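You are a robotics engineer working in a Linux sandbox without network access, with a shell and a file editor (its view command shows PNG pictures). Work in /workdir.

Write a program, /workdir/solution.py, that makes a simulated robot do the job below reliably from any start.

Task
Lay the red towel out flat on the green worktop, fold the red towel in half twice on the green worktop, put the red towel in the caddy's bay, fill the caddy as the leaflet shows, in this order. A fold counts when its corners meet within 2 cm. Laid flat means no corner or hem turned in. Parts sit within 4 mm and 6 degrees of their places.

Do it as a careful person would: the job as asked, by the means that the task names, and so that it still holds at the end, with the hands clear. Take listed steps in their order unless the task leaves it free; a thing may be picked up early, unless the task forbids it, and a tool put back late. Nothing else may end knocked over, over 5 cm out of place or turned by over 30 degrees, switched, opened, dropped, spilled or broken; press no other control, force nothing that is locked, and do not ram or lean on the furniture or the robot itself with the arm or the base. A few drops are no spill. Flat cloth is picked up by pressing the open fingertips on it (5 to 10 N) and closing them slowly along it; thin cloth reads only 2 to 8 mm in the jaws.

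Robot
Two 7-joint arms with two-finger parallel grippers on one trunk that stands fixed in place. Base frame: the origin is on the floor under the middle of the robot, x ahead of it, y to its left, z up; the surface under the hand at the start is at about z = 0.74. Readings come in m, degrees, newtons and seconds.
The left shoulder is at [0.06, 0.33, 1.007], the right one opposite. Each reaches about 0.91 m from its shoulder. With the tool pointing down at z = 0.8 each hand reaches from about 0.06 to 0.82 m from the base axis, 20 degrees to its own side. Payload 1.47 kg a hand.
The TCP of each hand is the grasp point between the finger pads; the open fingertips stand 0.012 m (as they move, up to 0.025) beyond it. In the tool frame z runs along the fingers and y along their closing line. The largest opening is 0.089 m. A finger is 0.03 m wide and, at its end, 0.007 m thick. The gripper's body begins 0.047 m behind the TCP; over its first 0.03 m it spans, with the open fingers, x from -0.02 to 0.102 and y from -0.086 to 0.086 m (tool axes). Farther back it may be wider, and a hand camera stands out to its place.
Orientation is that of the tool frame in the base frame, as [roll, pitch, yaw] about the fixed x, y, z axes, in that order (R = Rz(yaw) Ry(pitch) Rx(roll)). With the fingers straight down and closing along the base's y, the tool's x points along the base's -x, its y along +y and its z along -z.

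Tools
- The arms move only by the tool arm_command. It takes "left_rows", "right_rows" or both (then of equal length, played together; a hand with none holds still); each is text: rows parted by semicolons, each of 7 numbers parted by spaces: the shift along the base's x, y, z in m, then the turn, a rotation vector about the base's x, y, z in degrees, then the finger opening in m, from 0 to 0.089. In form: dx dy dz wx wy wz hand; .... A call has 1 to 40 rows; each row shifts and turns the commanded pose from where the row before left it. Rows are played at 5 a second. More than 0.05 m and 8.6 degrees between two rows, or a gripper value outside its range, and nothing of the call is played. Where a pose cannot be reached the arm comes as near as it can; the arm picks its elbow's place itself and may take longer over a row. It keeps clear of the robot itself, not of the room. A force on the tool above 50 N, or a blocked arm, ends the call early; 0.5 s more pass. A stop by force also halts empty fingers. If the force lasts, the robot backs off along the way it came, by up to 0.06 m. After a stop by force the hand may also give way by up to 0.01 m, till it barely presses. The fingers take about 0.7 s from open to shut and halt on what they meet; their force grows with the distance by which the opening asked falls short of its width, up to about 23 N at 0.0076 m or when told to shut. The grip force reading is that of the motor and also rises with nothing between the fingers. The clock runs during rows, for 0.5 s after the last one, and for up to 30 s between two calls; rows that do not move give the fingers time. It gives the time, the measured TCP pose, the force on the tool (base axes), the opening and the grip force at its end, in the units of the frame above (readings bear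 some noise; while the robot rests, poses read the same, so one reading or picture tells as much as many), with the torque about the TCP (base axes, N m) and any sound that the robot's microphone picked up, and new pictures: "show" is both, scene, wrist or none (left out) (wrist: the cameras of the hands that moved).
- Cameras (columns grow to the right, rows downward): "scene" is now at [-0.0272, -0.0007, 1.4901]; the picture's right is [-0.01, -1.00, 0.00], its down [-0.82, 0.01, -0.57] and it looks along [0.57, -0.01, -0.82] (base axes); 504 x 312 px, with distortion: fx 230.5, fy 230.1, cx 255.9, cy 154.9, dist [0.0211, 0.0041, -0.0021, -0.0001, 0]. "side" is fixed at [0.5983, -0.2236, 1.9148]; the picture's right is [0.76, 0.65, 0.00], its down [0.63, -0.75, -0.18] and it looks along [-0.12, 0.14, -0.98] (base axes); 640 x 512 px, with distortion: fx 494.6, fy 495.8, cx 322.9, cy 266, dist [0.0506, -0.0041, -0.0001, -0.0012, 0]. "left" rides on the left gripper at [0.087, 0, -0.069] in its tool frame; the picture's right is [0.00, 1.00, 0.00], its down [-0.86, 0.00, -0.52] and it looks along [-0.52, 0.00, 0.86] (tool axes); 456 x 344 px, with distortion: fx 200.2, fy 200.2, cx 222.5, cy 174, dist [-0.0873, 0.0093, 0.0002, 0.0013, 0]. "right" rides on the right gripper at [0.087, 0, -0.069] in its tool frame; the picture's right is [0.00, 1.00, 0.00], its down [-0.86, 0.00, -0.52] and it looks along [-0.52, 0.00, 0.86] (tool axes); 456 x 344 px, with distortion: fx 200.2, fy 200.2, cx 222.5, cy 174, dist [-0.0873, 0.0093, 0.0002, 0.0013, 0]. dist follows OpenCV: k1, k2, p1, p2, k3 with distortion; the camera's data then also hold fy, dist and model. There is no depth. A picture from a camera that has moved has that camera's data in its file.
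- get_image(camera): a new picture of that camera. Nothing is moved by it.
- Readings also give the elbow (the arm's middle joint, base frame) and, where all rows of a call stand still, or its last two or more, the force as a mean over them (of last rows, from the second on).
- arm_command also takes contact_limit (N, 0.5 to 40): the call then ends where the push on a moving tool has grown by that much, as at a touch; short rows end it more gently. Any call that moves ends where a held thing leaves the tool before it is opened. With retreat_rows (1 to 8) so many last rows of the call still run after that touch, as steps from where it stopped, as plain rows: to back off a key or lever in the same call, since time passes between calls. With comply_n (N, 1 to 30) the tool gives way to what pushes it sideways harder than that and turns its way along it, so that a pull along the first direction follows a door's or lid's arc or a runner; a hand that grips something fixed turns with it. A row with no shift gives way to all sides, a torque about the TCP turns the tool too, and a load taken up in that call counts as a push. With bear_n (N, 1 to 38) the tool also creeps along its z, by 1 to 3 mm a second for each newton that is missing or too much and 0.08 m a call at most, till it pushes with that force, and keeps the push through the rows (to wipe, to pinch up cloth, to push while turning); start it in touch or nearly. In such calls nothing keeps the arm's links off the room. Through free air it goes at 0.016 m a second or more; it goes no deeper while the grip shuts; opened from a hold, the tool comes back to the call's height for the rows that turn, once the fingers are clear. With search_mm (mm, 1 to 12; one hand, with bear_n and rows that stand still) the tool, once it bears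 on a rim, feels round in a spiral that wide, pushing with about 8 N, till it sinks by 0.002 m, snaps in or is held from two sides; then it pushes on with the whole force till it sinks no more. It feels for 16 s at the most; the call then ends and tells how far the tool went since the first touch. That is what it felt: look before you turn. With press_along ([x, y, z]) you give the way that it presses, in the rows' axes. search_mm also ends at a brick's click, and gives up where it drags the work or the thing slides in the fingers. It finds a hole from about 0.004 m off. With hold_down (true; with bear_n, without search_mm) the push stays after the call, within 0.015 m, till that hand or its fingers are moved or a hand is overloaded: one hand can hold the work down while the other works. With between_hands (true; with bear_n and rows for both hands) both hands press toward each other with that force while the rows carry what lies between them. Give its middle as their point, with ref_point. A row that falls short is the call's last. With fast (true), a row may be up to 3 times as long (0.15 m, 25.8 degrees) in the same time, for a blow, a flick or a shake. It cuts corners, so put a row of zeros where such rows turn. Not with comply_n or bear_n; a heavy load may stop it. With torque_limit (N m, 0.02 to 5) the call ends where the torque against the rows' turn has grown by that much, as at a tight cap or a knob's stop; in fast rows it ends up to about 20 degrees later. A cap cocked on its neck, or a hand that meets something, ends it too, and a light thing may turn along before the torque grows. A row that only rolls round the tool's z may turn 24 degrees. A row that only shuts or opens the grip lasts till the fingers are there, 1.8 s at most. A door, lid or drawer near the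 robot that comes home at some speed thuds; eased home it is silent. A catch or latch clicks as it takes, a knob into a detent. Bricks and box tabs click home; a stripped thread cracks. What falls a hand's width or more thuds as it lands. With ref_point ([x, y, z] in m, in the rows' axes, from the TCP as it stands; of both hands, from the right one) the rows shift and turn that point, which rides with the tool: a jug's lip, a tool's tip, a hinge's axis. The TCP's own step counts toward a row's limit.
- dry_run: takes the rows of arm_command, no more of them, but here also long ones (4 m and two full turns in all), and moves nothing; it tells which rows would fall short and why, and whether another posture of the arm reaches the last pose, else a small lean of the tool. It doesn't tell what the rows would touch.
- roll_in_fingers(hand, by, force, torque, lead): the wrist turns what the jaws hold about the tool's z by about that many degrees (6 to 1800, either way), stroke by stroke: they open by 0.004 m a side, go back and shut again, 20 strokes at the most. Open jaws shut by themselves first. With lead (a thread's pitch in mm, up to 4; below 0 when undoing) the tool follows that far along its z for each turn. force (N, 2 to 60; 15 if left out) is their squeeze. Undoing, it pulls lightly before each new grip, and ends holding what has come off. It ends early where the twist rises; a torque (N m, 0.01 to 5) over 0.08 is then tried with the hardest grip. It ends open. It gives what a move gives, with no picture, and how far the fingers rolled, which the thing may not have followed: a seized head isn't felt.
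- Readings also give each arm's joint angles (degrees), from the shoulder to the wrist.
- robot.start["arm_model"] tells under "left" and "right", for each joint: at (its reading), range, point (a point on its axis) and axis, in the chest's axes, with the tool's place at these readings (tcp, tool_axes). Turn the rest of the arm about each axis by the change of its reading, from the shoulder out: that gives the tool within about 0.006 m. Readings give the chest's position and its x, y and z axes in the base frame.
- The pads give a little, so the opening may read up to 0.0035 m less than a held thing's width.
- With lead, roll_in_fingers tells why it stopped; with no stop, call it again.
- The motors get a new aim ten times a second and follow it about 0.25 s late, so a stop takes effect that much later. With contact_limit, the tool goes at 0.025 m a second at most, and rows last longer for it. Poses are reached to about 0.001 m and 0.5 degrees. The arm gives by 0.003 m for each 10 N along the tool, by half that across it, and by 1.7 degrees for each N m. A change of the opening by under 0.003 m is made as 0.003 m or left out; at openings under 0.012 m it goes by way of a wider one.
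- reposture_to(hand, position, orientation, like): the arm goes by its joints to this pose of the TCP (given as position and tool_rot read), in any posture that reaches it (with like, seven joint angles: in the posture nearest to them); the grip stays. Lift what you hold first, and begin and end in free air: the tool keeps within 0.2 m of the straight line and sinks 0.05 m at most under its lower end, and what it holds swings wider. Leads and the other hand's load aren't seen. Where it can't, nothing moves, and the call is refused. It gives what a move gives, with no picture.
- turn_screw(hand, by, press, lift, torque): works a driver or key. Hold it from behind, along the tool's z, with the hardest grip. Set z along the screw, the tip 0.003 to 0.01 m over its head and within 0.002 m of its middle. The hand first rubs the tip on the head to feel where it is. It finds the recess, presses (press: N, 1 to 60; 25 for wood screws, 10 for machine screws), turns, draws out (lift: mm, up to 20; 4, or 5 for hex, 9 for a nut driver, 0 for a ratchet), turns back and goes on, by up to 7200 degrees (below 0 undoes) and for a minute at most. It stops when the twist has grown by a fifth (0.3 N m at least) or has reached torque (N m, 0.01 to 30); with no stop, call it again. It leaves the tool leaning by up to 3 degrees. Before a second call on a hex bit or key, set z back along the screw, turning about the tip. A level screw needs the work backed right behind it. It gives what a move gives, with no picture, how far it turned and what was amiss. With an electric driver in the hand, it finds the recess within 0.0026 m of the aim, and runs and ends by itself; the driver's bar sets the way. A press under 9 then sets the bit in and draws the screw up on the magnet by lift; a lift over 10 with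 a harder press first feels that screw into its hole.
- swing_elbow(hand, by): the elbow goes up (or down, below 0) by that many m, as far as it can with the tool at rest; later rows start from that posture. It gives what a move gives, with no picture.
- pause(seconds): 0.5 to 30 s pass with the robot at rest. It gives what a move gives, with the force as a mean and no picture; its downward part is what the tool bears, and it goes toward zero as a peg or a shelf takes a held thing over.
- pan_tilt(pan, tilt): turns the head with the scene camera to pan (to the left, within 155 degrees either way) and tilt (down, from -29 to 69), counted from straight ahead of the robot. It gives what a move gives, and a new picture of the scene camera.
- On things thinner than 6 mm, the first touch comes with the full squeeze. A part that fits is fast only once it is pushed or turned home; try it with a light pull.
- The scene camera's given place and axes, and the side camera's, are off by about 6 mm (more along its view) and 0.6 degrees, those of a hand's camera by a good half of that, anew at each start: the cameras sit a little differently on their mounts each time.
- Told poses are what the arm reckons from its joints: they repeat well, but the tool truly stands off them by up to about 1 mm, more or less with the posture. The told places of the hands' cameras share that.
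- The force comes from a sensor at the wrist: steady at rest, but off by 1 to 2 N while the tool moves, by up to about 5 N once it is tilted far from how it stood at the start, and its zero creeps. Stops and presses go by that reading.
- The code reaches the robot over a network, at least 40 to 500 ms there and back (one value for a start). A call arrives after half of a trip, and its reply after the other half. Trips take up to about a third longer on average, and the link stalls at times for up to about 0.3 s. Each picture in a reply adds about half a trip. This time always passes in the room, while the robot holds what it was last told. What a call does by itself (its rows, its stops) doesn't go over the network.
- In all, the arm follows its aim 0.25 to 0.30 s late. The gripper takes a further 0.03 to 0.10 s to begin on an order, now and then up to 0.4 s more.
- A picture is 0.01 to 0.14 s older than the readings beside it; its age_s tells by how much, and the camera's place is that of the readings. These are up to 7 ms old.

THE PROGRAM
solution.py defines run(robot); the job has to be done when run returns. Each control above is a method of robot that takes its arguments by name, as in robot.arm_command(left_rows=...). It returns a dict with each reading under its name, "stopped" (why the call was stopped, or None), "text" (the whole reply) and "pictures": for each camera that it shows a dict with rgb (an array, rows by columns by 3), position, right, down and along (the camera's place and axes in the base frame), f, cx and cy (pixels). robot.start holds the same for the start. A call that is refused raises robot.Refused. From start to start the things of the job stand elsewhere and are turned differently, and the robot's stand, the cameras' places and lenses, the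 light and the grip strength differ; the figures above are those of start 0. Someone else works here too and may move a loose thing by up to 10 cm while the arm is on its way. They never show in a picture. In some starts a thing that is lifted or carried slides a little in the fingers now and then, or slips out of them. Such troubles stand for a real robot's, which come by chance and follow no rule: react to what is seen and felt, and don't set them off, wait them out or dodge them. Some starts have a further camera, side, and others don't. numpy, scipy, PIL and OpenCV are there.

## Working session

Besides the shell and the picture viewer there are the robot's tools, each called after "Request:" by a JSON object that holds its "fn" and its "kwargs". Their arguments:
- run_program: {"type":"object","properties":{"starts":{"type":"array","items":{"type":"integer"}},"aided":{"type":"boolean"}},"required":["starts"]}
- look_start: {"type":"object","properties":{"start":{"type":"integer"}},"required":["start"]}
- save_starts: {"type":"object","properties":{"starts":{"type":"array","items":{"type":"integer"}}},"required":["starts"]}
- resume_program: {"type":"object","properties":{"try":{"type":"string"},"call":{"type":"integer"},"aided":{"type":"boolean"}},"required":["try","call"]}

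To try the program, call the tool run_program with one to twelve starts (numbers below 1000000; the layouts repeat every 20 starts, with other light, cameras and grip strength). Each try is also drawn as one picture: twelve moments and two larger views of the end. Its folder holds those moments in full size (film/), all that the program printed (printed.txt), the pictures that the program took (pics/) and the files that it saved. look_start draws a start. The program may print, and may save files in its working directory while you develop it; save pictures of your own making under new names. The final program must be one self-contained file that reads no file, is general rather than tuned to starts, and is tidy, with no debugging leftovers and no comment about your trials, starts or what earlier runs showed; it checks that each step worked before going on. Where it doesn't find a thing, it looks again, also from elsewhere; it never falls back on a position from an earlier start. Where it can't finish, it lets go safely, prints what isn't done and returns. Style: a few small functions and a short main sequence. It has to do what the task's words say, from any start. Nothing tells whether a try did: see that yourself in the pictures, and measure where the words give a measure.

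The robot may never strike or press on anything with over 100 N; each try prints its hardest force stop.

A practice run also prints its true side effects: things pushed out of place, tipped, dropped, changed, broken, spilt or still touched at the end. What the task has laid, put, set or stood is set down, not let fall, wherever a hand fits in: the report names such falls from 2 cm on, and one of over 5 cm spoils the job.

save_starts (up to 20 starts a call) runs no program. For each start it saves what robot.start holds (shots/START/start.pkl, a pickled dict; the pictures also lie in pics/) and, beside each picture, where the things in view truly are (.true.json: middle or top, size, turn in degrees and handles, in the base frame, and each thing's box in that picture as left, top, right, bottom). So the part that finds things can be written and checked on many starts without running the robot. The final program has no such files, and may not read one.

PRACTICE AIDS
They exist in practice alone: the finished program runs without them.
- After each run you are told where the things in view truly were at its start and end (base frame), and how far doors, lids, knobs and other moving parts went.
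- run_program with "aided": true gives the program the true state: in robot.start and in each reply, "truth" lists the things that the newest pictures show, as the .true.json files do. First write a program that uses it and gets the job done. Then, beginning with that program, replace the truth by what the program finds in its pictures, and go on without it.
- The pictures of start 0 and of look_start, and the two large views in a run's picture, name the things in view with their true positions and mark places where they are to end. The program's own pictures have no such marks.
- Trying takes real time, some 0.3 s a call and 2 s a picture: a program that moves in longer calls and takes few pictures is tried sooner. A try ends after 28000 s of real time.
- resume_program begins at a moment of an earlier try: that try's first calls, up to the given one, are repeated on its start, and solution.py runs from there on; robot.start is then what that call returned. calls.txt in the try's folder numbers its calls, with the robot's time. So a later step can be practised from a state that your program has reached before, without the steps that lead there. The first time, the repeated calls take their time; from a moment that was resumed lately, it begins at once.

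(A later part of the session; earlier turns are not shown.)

Request:
{"fn": "look_start", "kwargs": {"start": 8}}

```text
time_s: 0.0
left_position: [0.4625, -0.0155, 1.0406]
left_tool_rot: [-180.0, 0.0, -179.9]
left_force: [0.0, 0.0, 0.0]
left_moment: [0.0, 0.0, 0.0]
left_grip_width: 0.0889
left_finger_force: 0.1
left_joint angles: [30.8, 10.3, 11.0, 92.4, -2.0, 77.4, -137.9]
left_elbow: [0.1428, 0.269, 1.286]
right_position: [0.2279, -0.6938, 0.9965]
right_tool_rot: [-180.0, 0.0, 180.0]
right_force: [0.0, 0.0, 0.0]
right_moment: [0.0, 0.0, 0.0]
right_grip_width: 0.0889
right_finger_force: 0.1
right_joint angles: [-82.7, -14.9, 15.9, 126.9, 4.4, 67.5, 111.0]
right_elbow: [0.071, -0.3019, 1.3031]
chest position: [-0.0001, 0.0002, 1.007]
chest axes: [[1.0, 0.0004, 0.0], [-0.0004, 1.0, 0.0], [0.0, 0.0, 1.0]]
pictures: runs/002_start8/pics/000_scene.png, runs/002_start8/pics/000_right.png, runs/002_start8/pics/000_left.png, runs/002_start8/pics/000_side.png
```

```bash
cd /workdir; python3 -c "
import pickle, numpy as np, cv2
ims=[]
for s in range(20):
    d=pickle.load(open(f'shots/{s}/start.pkl','rb'))
    im=d['pictures']['left']['rgb'].copy()
    cv2.putText(im,str(s),(5,25),0,0.8,(0,0,255),2)
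    ims.append(im)
g=np.vstack([np.hstack(ims[i*4:i*4+4]) for i in range(3)])
cv2.imwrite(f'view/a.png',g[...,::-1])
ims=[]
for s in [8,16,17,14]:
    d=pickle.load(open(f'shots/{s}/start.pkl','rb'))
    import json
    t=[t for t in json.load(open(f'shots/{s}/pics/000_scene.true.json'))['things'] if t['name']=='leaflet']
    im=d['pictures']['scene']['rgb']
    b={8:(300,60,490,250),16:(220,0,410,190),17:(220,0,410,190),14:(200,0,390,190)}[s]
    ims.append(cv2.resize(im[b[1]:b[3],b[0]:b[2]],None,fx=4,fy=4,interpolation=cv2.INTER_CUBIC))
cv2.imwrite('view/b.png',np.vstack([np.hstack(ims[:2]),np.hstack(ims[2:])])[...,::-1])
"
```

```text
(no output)
```

View /workdir/view/b.png

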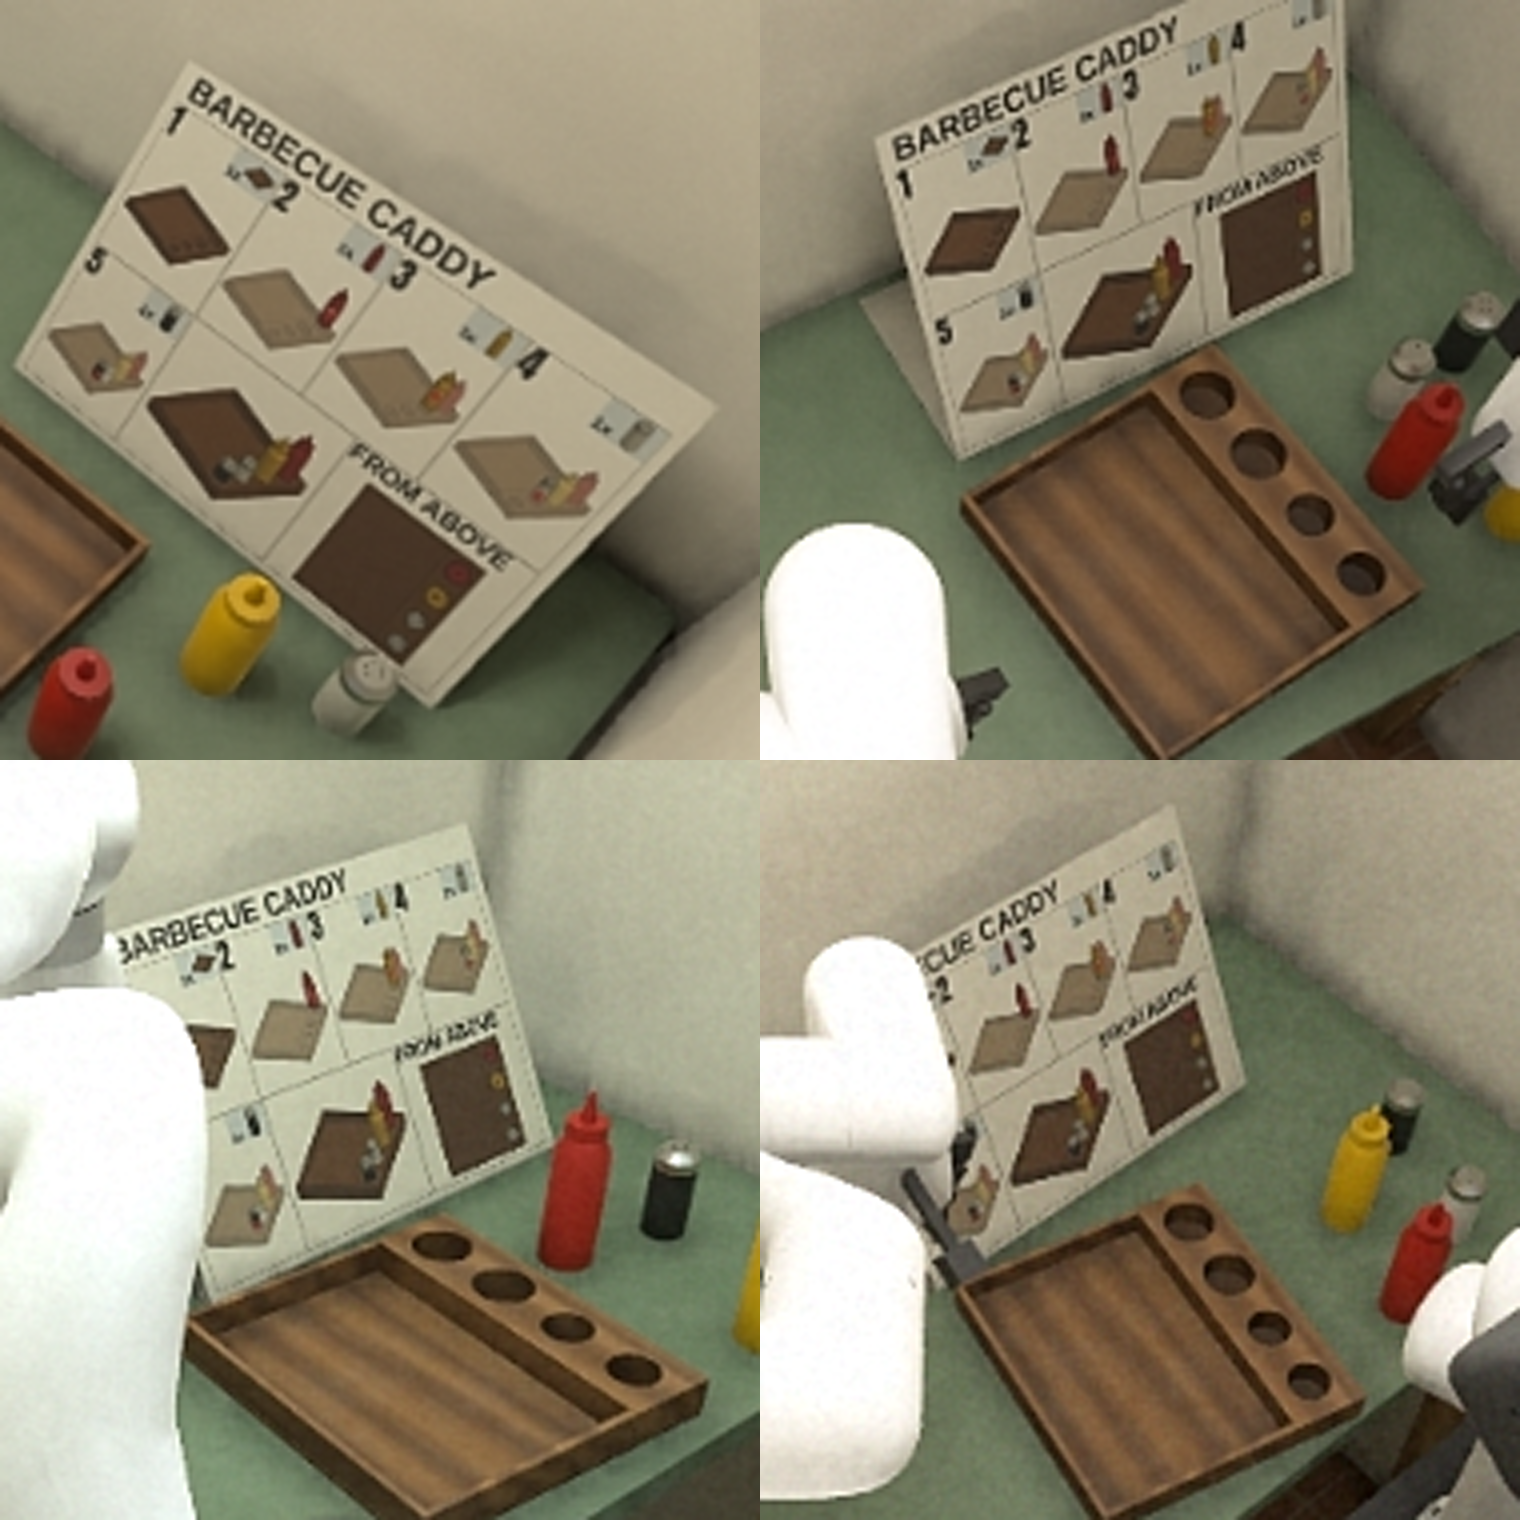

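View /workdir/view/a.png

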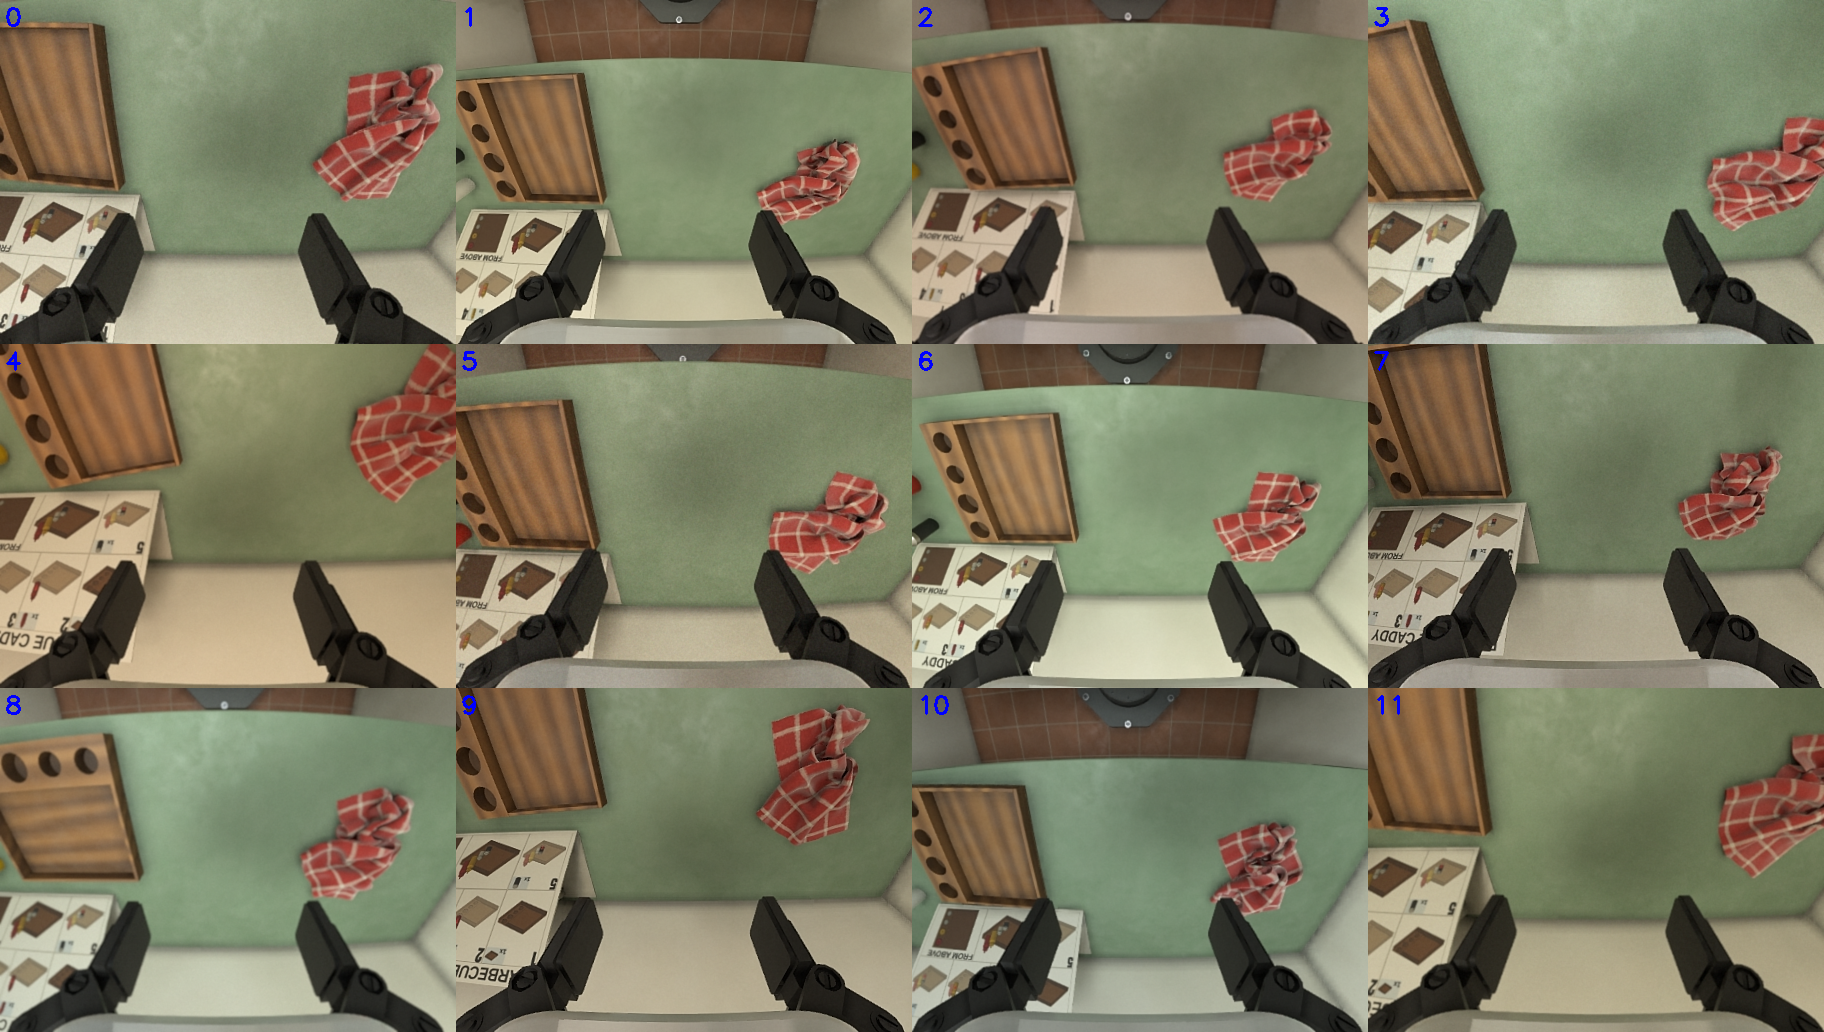

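View /workdir/runs/002_start8/pics/000_scene.png

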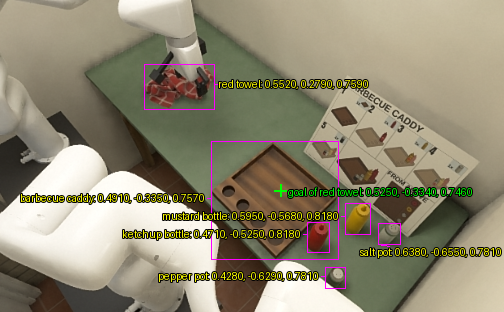

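```bash
cd /workdir; cat > dev/lib0.py <<'EOF'
import numpy as np, cv2, time, pickle
from scipy.spatial.transform import Rotation as Rot
np.set_printoptions(precision=4, suppress=True, linewidth=160)
OPEN=0.089
def down(yaw=0., pitch=0., roll=0.):
    """fingers down; yaw about z; pitch>0 leans the fingers toward the camera's side (camera looks more downward)"""
    return Rot.from_euler('z',yaw,degrees=True)*Rot.from_euler('y',pitch,degrees=True)*Rot.from_euler('x',roll,degrees=True)*Rot.from_euler('xyz',[180,0,180],degrees=True)
class Bot:
    def __init__(s,robot):
        s.robot=robot; s.r=robot.start; s.grip={h:(OPEN if s.r[h+'_grip_width']>0.08 else (0.0 if s.r[h+'_grip_width']<0.012 else s.r[h+'_grip_width'])) for h in('left','right')}; s.n=0
    def pos(s,h): return np.array(s.r[h+'_position'])
    def rot(s,h): return Rot.from_euler('xyz',s.r[h+'_tool_rot'],degrees=True)
    def go(s,step=0.04,turn=8.0,hold=0,n=None,**kw):
        goals={h:kw.pop(h) for h in('left','right') if h in kw}
        d={}
        N=1
        for h,(p,R,g) in goals.items():
            dp=np.zeros(3) if p is None else np.array(p)-s.pos(h)
            w=np.zeros(3) if R is None else (R*s.rot(h).inv()).as_rotvec(degrees=True)
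            g=s.grip[h] if g is None else g
            d[h]=(dp,w,s.grip[h],g); s.grip[h]=g
            N=max(N,int(np.ceil(np.linalg.norm(dp)/step)),int(np.ceil(np.linalg.norm(w)/turn)))
        if n: N=max(N,n)
        rows={h:[[*(dp/N),*(w/N),g0+(g1-g0)*(i+1)/N] for i in range(N)]+[[0]*6+[g1]]*hold for h,(dp,w,g0,g1) in d.items()}
        return s.play(rows,**kw)
    def play(s,rows,**kw):
        N=len(next(iter(rows.values())))
        for a in range(0,N,40):
            t=time.time()
            s.r=s.robot.arm_command(**{h+'_rows':';'.join(' '.join(f'{v:.5f}' for v in r) for r in rr[a:a+40]) for h,rr in rows.items()},**kw)
            print(f"t={s.r['time_s']:.1f} real {time.time()-t:.1f} rows {N}",*[f"{h[0]} {s.pos(h)} F{s.r[h+'_force']} w{s.r[h+'_grip_width']}" for h in rows],s.r['stopped'] or '')
            if s.r['stopped']: break
        return s.r
    def pic(s,cam,name=None):
        t=time.time()
        r=s.robot.get_image(camera=cam)
        print('pic',cam,f'{time.time()-t:.1f}')
        s.last=r
        for t in r.get('truth',[]) if isinstance(r.get('truth'),list) else r.get('truth',{}).get('things',[]):
            if t['name']=='red towel': s.towel=t; print('  towel',{k:v for k,v in t.items() if k not in('name','box')})
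        return r['pictures'][cam]
EOF
cat > dev/e1.py <<'EOF'
def run(robot):
    b=Bot(robot)
    print(robot.start['truth'])
    b.go(left=([0.5,0.38,1.0],down(0,31),None),right=([0.5,-0.35,1.0],down(0,-30),None))
    print(b.r['text'])
    b.pic('left'); b.pic('right')
    print(b.last.keys())
    c=np.array(b.towel['own_corners'])
    p=c[1]+np.array([0.015,0.015,0])
    b.go(left=([p[0],p[1],0.80],down(45),0.04),right=([0.45,-0.27,0.95],down(0,31),None))
    b.pic('left'); b.pic('right')
    b.go(left=([p[0],p[1],0.74],None,None),contact_limit=5,step=0.02)
    print(b.r['text'])
    b.go(left=(None,None,0.0),n=8,bear_n=7,hold=2)
    print(b.r['text'])
    b.pic('left')
    b.go(left=([0.45,0.25,1.25],None,None),hold=3)
    b.pic('left'); b.pic('scene'); b.pic('side')
    b.go(right=([0.45,-0.1,1.0],down(90,-59),None))
    print(b.r['text'])
    b.pic('right')
EOF
cat dev/lib0.py dev/e1.py > solution.py
```

```text
(no output)
```

Request:
{"fn": "run_program", "kwargs": {"starts": [0], "aided": true}}

```text
start 0: the program ran to its end; ended at 24 s after 15 calls; force stops 0; side effects: none; picture: runs/003_start0/film.png
truly, at the start (base frame, m): red towel middle [0.486, 0.391, 0.755], its own corners [[0.424, 0.437, 0.741], [0.395, 0.29, 0.742], [0.565, 0.272, 0.741], [0.647, 0.469, 0.741]], 37% lying open; green worktop top [0.56, 0.0, 0.74], turned 90.0 degrees; caddy's bay top [0.453, -0.216, 0.746], turned -96.0 degrees; barbecue caddy middle [0.45, -0.25, 0.757], turned -96.0 degrees; ketchup bottle middle [0.454, -0.467, 0.818], turned -83.0 degrees; mustard bottle middle [0.458, -0.546, 0.818], turned -80.0 degrees; salt pot middle [0.379, -0.552, 0.781], turned 153.0 degrees; pepper pot middle [0.361, -0.473, 0.781], turned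 -17.0 degrees; leaflet middle [0.729, -0.312, 0.873], turned -90.0 degrees
truly, at the end (base frame, m): red towel middle [0.486, 0.39, 0.755], its own corners [[0.423, 0.437, 0.741], [0.397, 0.282, 0.741], [0.565, 0.272, 0.741], [0.647, 0.469, 0.741]], 37% lying open; green worktop top [0.56, 0.0, 0.74], turned 90.0 degrees; caddy's bay top [0.453, -0.216, 0.746], turned -96.0 degrees; barbecue caddy middle [0.45, -0.25, 0.757], turned -96.0 degrees; ketchup bottle middle [0.454, -0.467, 0.818], turned -83.0 degrees; mustard bottle middle [0.458, -0.546, 0.818], turned -80.0 degrees; salt pot middle [0.379, -0.552, 0.781], turned 153.0 degrees; pepper pot middle [0.361, -0.473, 0.781], turned -17.0 degrees; leaflet middle [0.729, -0.312, 0.873], turned -90.0 degrees
741], [0.565, 0.272, 0.741], [0.647, 0.469, 0.741]], 'lies_open': 0.36}
t=18.2 real 3.8 rows 16 l [0.4163 0.2969 0.8384] F[0.0, 0.1, -0.4] w0.0 stopped in row 3 (left hand): the held thing left the tool; the commanded pose is now the measured one
pic left 1.1
  towel {'centre': [0.486, 0.39, 0.755], 'corners': [[0.397, 0.282, 0.741], [0.565, 0.264, 0.753], [0.647, 0.469, 0.741], [0.363, 0.439, 0.749]], 'top_z': 0.796, 'own_corners': [[0.423, 0.437, 0.741], [0.397, 0.282, 0.741], [0.565, 0.272, 0.741], [0.647, 0.469, 0.741]], 'lies_open': 0.37}
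pic scene 1.2
  towel {'centre': [0.486, 0.39, 0.755], 'corners': [[0.397, 0.282, 0.741], [0.565, 0.264, 0.753], [0.647, 0.469, 0.741], [0.363, 0.439, 0.749]], 'top_z': 0.796, 'own_corners': [[0.423, 0.437, 0.741], [0.397, 0.282, 0.741], [0.565, 0.272, 0.741], [0.647, 0.469, 0.741]], 'lies_open': 0.37}
pic side 1.6
  towel {'centre': [0.486, 0.39, 0.755], 'corners': [[0.397, 0.282, 0.741], [0.565, 0.264, 0.753], [0.647, 0.469, 0.741], [0.363, 0.439, 0.749]], 'top_z': 0.796, 'own_corners': [[0.423, 0.437, 0.741], [0.397, 0.282, 0.741], [0.565, 0.272, 0.741], [0.647, 0.469, 0.741]], 'lies_open': 0.37}
t=22.9 real 4.8 rows 16 r [ 0.4496 -0.1409  0.9881] F[-0.2, -0.1, 0.3] w0.0889 
time_s: 22.9
left_position: [0.4167, 0.297, 0.8385]
left_tool_rot: [180.0, 0.2, -135.2]
left_force: [-0.2, 0.1, 0.1]
left_moment: [-0.02, -0.03, -0.01]
left_grip_width: 0.0
left_finger_force: 17.9
left_joint angles: [-33.8, -11.2, 40.0, 149.9, 11.2, 39.1, -138.3]
left_elbow: [0.064, 0.292, 1.3021]
right_position: [0.4496, -0.1409, 0.9881]
right_tool_rot: [162.2, 37.2, -121.6]
right_force: [-0.2, -0.1, 0.3]
right_moment: [-0.01, -0.03, -0.01]
right_grip_width: 0.0889
right_finger_force: 0.1
right_joint angles: [117.7, -115.5, -57.8, 132.9, -74.4, 91.8, -175.3]
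right_elbow: [0.2281, -0.5539, 0.9059]
right hand out of reach, approached as far as the arm can: row 13 (row 13: joint 2, 7 at its end (1 is at the shoulder); short by 0.01 m and 8.0 degrees)
right joints allow a turn about the tool's z of: [360.0, 0.0]
chest position: [0.0001, -0.0, 1.007]
chest axes: [[1.0, 0.0001, 0.0], [-0.0001, 1.0, 0.0], [0.0, 0.0, 1.0]]
head pan, tilt: [-0.6, 55.6]
pic right 1.0
  towel {'centre': [0.486, 0.39, 0.755], 'corners': [[0.397, 0.282, 0.741], [0.565, 0.264, 0.753], [0.647, 0.469, 0.741], [0.363, 0.439, 0.749]], 'top_z': 0.796, 'own_corners': [[0.423, 0.437, 0.741], [0.397, 0.282, 0.741], [0.565, 0.272, 0.741], [0.647, 0.469, 0.741]], 'lies_open': 0.37}
```

```bash
cd /workdir; ls runs/003_start0 runs/003_start0/*/; cut -c1-260 runs/003_start0/printed.txt | grep -v towel | head -90; cat runs/003_start0/calls.txt | cut -c1-150
```

```text
runs/003_start0:
calls.txt
film
film.png
pics
printed.txt
solution.py

runs/003_start0/film/:
00_0s.png
01_0s.png
02_7s.png
03_7s.png
04_7s.png
05_16s.png
06_16s.png
07_19s.png
08_19s.png
09_19s.png
10_24s.png
11_24s.png

runs/003_start0/pics/:
000_left.json
000_left.png
000_right.json
000_right.png
000_scene.json
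000_scene.png
000_side.json
000_side.png
002_left.json
002_left.png
003_right.json
003_right.png
006_left.json
006_left.png
007_right.json
007_right.png
011_left.json
011_left.png
013_left.json
013_left.png
014_scene.json
014_scene.png
015_side.json
015_side.png
017_right.json
017_right.png
t=3.3 real 2.6 rows 8 l [0.5    0.3787 1.    ] F[-0.5, -0.2, -0.2] w0.0889 r [ 0.5    -0.3504  0.9998] F[-0.1, -0.3, -0.1] w0.0889 
time_s: 3.3
left_position: [0.5, 0.3787, 1.0]
left_tool_rot: [179.9, -31.0, -179.7]
left_force: [-0.5, -0.2, -0.2]
left_moment: [0.03, -0.03, -0.02]
left_grip_width: 0.0889
left_finger_force: 0.1
left_joint angles: [-33.7, 24.7, 37.4, 83.5, -12.6, 107.7, -175.1]
left_elbow: [0.2112, 0.3929, 1.2562]
right_position: [0.5, -0.3504, 0.9998]
right_tool_rot: [-179.7, 29.7, -179.9]
right_force: [-0.1, -0.3, -0.1]
right_moment: [0.04, 0.0, 0.03]
right_grip_width: 0.0889
right_finger_force: 0.2
right_joint angles: [56.9, -44.3, -53.8, 143.5, -55.0, 45.2, -143.6]
right_elbow: [-0.0039, -0.5062, 1.2379]
left joints allow a turn about the tool's z of: [0.0, -360.0]
right joints allow a turn about the tool's z of: [360.0, -40.0]
chest position: [0.0001, -0.0, 1.007]
chest axes: [[1.0, 0.0, 0.0], [0.0, 1.0, 0.0], [0.0, 0.0, 1.0]]
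head pan, tilt: [-0.6, 55.6]
pic left 0.9
pic right 0.7
dict_keys(['stopped', 'text', 'taken', 'truth', 'pictures'])
t=7.4 real 3.4 rows 8 l [0.4109 0.3061 0.7997] F[-0.4, 0.0, -0.1] w0.0396 r [ 0.45   -0.2696  0.9499] F[0.2, 0.4, 0.2] w0.0889 
pic left 1.2
pic right 0.7
t=11.0 real 3.5 rows 3 l [0.411  0.3059 0.7662] F[-0.2, 0.0, 1.0] w0.0396 stopped in row 3 (left hand): the force on the tool changed by as much as was asked; the commanded pose now lies on the row's line, as far along as the tool got
time_s: 11.0
left_position: [0.411, 0.3059, 0.7662]
left_tool_rot: [179.9, -0.1, -135.3]
left_force: [-0.2, 0.0, 1.0]
left_moment: [-0.01, 0.01, 0.01]
left_grip_width: 0.0396
left_finger_force: 0.2
left_joint angles: [-36.7, 4.3, 39.4, 153.2, -6.7, 23.8, -126.5]
left_elbow: [0.13, 0.341, 1.2959]
right_position: [0.45, -0.2696, 0.9499]
right_tool_rot: [180.0, -30.8, 179.7]
right_force: [0.1, 0.5, 0.1]
right_moment: [-0.06, 0.0, 0.04]
right_grip_width: 0.0889
right_finger_force: 0.1
right_joint angles: [125.7, -30.8, -106.5, 103.4, -17.1, 97.5, -152.9]
right_elbow: [0.196, -0.4331, 1.251]
left joints allow a turn about the tool's z of: [50.0, -300.0]
chest position: [0.0001, -0.0, 1.007]
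chest axes: [[1.0, 0.0, 0.0], [0.0, 1.0, 0.0], [0.0, 0.0, 1.0]]
head pan, tilt: [-0.6, 55.6]
stopped in row 3 (left hand): the force on the tool changed by as much as was asked; the commanded pose now lies on the row's line, as far along as the tool got
t=16.5 real 15.5 rows 10 l [0.4122 0.3056 0.7661] F[-0.2, -0.5, 7.2] w0.0 
time_s: 16.5
left_position: [0.4122, 0.3056, 0.7661]
left_tool_rot: [-179.8, 0.4, -135.2]
left_force: [-0.2, -0.5, 7.2]
left_mean force: [-0.77, 0.36, 7.03]
left_moment: [0.01, -0.03, 0.0]
left_grip_width: 0.0
left_finger_force: 18.8
left_joint angles: [-36.5, 4.3, 39.2, 153.4, -7.3, 23.0, -125.8]
left_elbow: [0.1302, 0.3399, 1.296]
right_position: [0.4499, -0.2697, 0.9499]
right_tool_rot: [180.0, -30.8, 179.8]
right_force: [0.3, 0.4, 0.0]
right_mean force: [0.18, 0.38, 0.13]
right_moment: [-0.04, 0.04, 0.03]
right_grip_width: 0.0889
right_finger_force: 0.0
right_joint angles: [125.7, -30.8, -106.5, 103.4, -17.1, 97.5, -152.9]
right_elbow: [0.196, -0.4331, 1.251]
left joints allow a turn about the tool's z of: [50.0, -300.0]
chest position: [0.0, -0.0001, 1.007]
chest axes: [[1.0, 0.0, 0.0001], [0.0, 1.0, 0.0001], [-0.0001, -0.0001, 1.0]]
head pan, tilt: [-0.6, 55.6]
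pic left 2.2
t=18.2 real 3.8 rows 16 l [0.4163 0.2969 0.8384] F[0.0, 0.1, -0.4] w0.0 stopped in row 3 (left hand): the held thing left the tool; the commanded pose is now the measured one
pic left 1.1
pic scene 1.2
pic side 1.6
t=22.9 real 4.8 rows 16 r [ 0.4496 -0.1409  0.9881] F[-0.2, -0.1, 0.3] w0.0889 
time_s: 22.9
left_position: [0.4167, 0.297, 0.8385]
left_tool_rot: [180.0, 0.2, -135.2]
left_force: [-0.2, 0.1, 0.1]
left_moment: [-0.02, -0.03, -0.01]
left_grip_width: 0.0
left_finger_force: 17.9
left_joint angles: [-33.8, -11.2, 40.0, 149.9, 11.2, 39.1, -138.3]
1 3.3 s arm_command
2 3.5 s get_image
3 4.0 s get_image
4 7.4 s arm_command
5 7.8 s get_image
6 8.2 s get_image
7 11.0 s arm_command
8 16.5 s arm_command
9 16.8 s get_image
10 18.2 s arm_command
11 18.4 s get_image
12 18.9 s get_image
13 19.3 s get_image
14 22.9 s arm_command
15 23.2 s get_image
```

View /workdir/runs/003_start0/film.png

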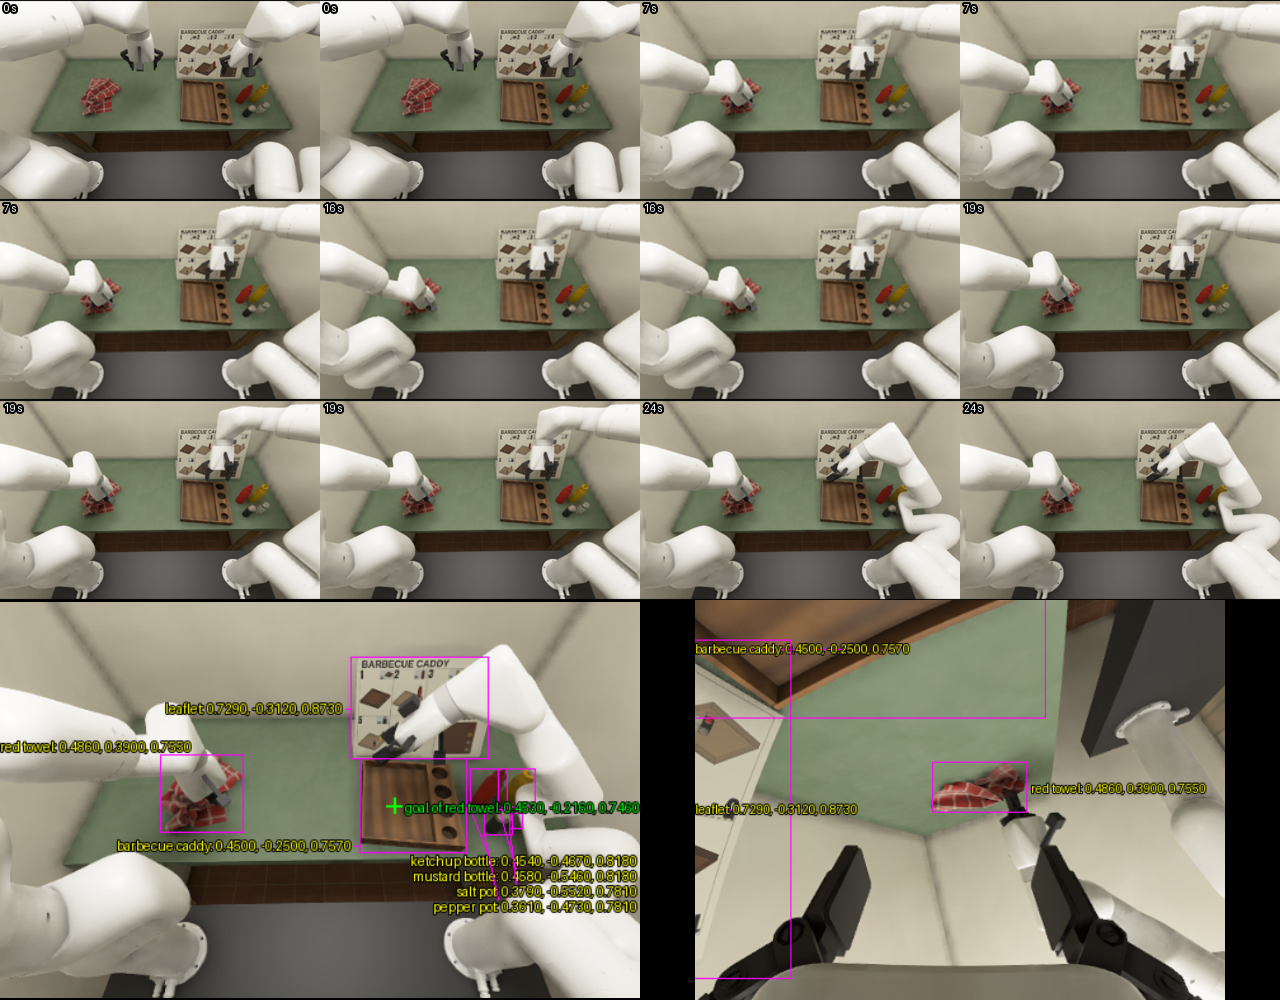

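```bash
cd /workdir; cat > dev/mont.py <<'EOF'
import sys,cv2,numpy as np,os
# usage: mont.py out cols scale files...
out,cols,sc=sys.argv[1],int(sys.argv[2]),float(sys.argv[3])
ims=[]
for f in sys.argv[4:]:
    im=cv2.imread(f); im=cv2.resize(im,None,fx=sc,fy=sc,interpolation=cv2.INTER_CUBIC if sc>1 else cv2.INTER_AREA)
    p=f.split('/'); lab=(p[1].split('start')[-1]+':' if len(p)>2 else '')+os.path.basename(f)[:-4]
    cv2.putText(im,lab,(3,14),0,0.5,(0,0,0),3); cv2.putText(im,lab,(3,14),0,0.5,(0,255,255),1); ims.append(im)
H=max(i.shape[0] for i in ims);W=max(i.shape[1] for i in ims)
ims=[cv2.copyMakeBorder(i,0,H-i.shape[0],0,W-i.shape[1],0) for i in ims]
while len(ims)%cols: ims.append(ims[0]*0)
cv2.imwrite('view/'+out+'.png',np.vstack([np.hstack(ims[i:i+cols]) for i in range(0,len(ims),cols)]))
EOF
R=runs/003_start0/pics; python3 dev/mont.py a 3 1.3 $R/002_left.png $R/003_right.png $R/006_left.png $R/007_right.png $R/011_left.png $R/013_left.png
```

```text
(no output)
```

View /workdir/view/a.png

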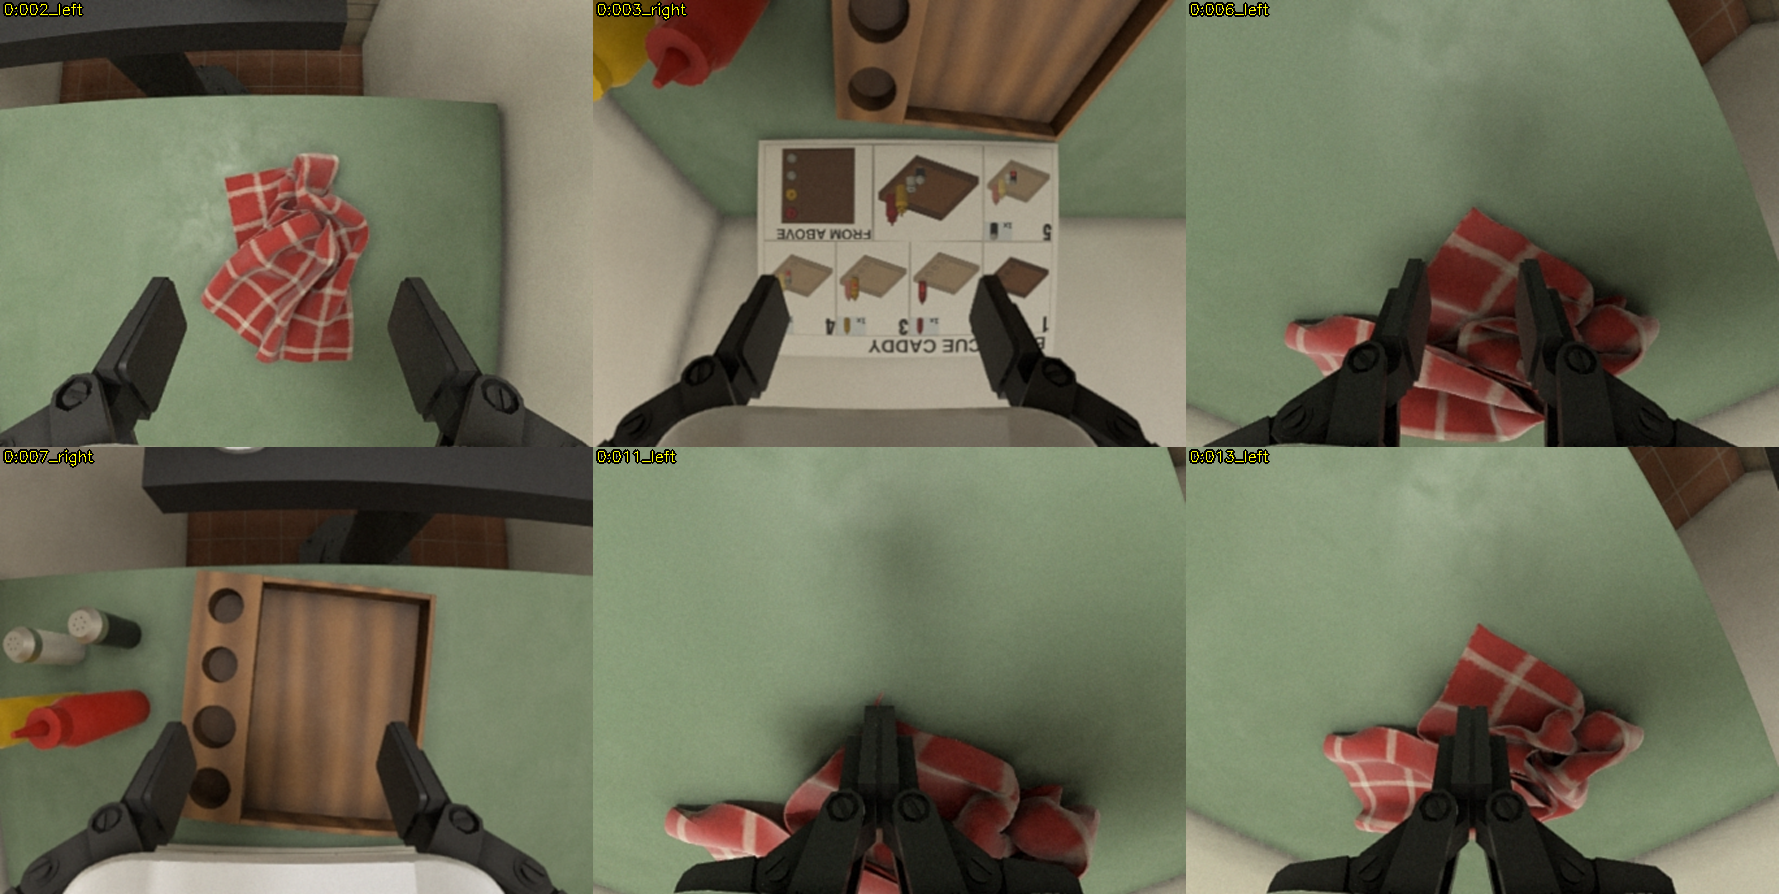

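```bash
cd /workdir; cat >> dev/lib0.py <<'EOF'
def pinch(b,h,p,yaw,w0,force=7,dw=0.006,z0=0.785):
    b.go(**{h:([p[0],p[1],z0],down(yaw),w0)})
    b.go(**{h:([p[0],p[1],0.745],None,None)},contact_limit=4,step=0.02)
    ws=list(np.arange(w0-dw,0.0125,-dw))
    rows=[[0]*6+[w] for w in [w0,w0]+ws+[0,0]]
    b.play({h:rows},bear_n=force); b.grip[h]=0.
EOF
cat > dev/e2.py <<'EOF'
def run(robot):
    b=Bot(robot)
    b.go(left=([0.5,0.38,1.0],down(45,0),None))
    for inset,w0,yaw in [(0.02,0.04,45),(0.035,0.06,45),(0.025,0.06,135)]:
        b.pic('scene')
        c=np.array(b.towel['own_corners'])
        p=c[1]+np.array([0.76,0.65,0])*inset
        print('---',inset,w0,yaw)
        pinch(b,'left',p,yaw,w0)
        b.pic('left')
        q=b.pos('left')
        b.go(left=(q+[0,0,0.05],None,None),step=0.01)
        b.pic('left')
        b.go(left=(q+[0,0,0.002],None,None),step=0.02)
        b.go(left=(None,None,w0))
        b.go(left=(q+[0,0,0.08],None,None))
EOF
cat dev/lib0.py dev/e2.py > solution.py
```

```text
(no output)
```

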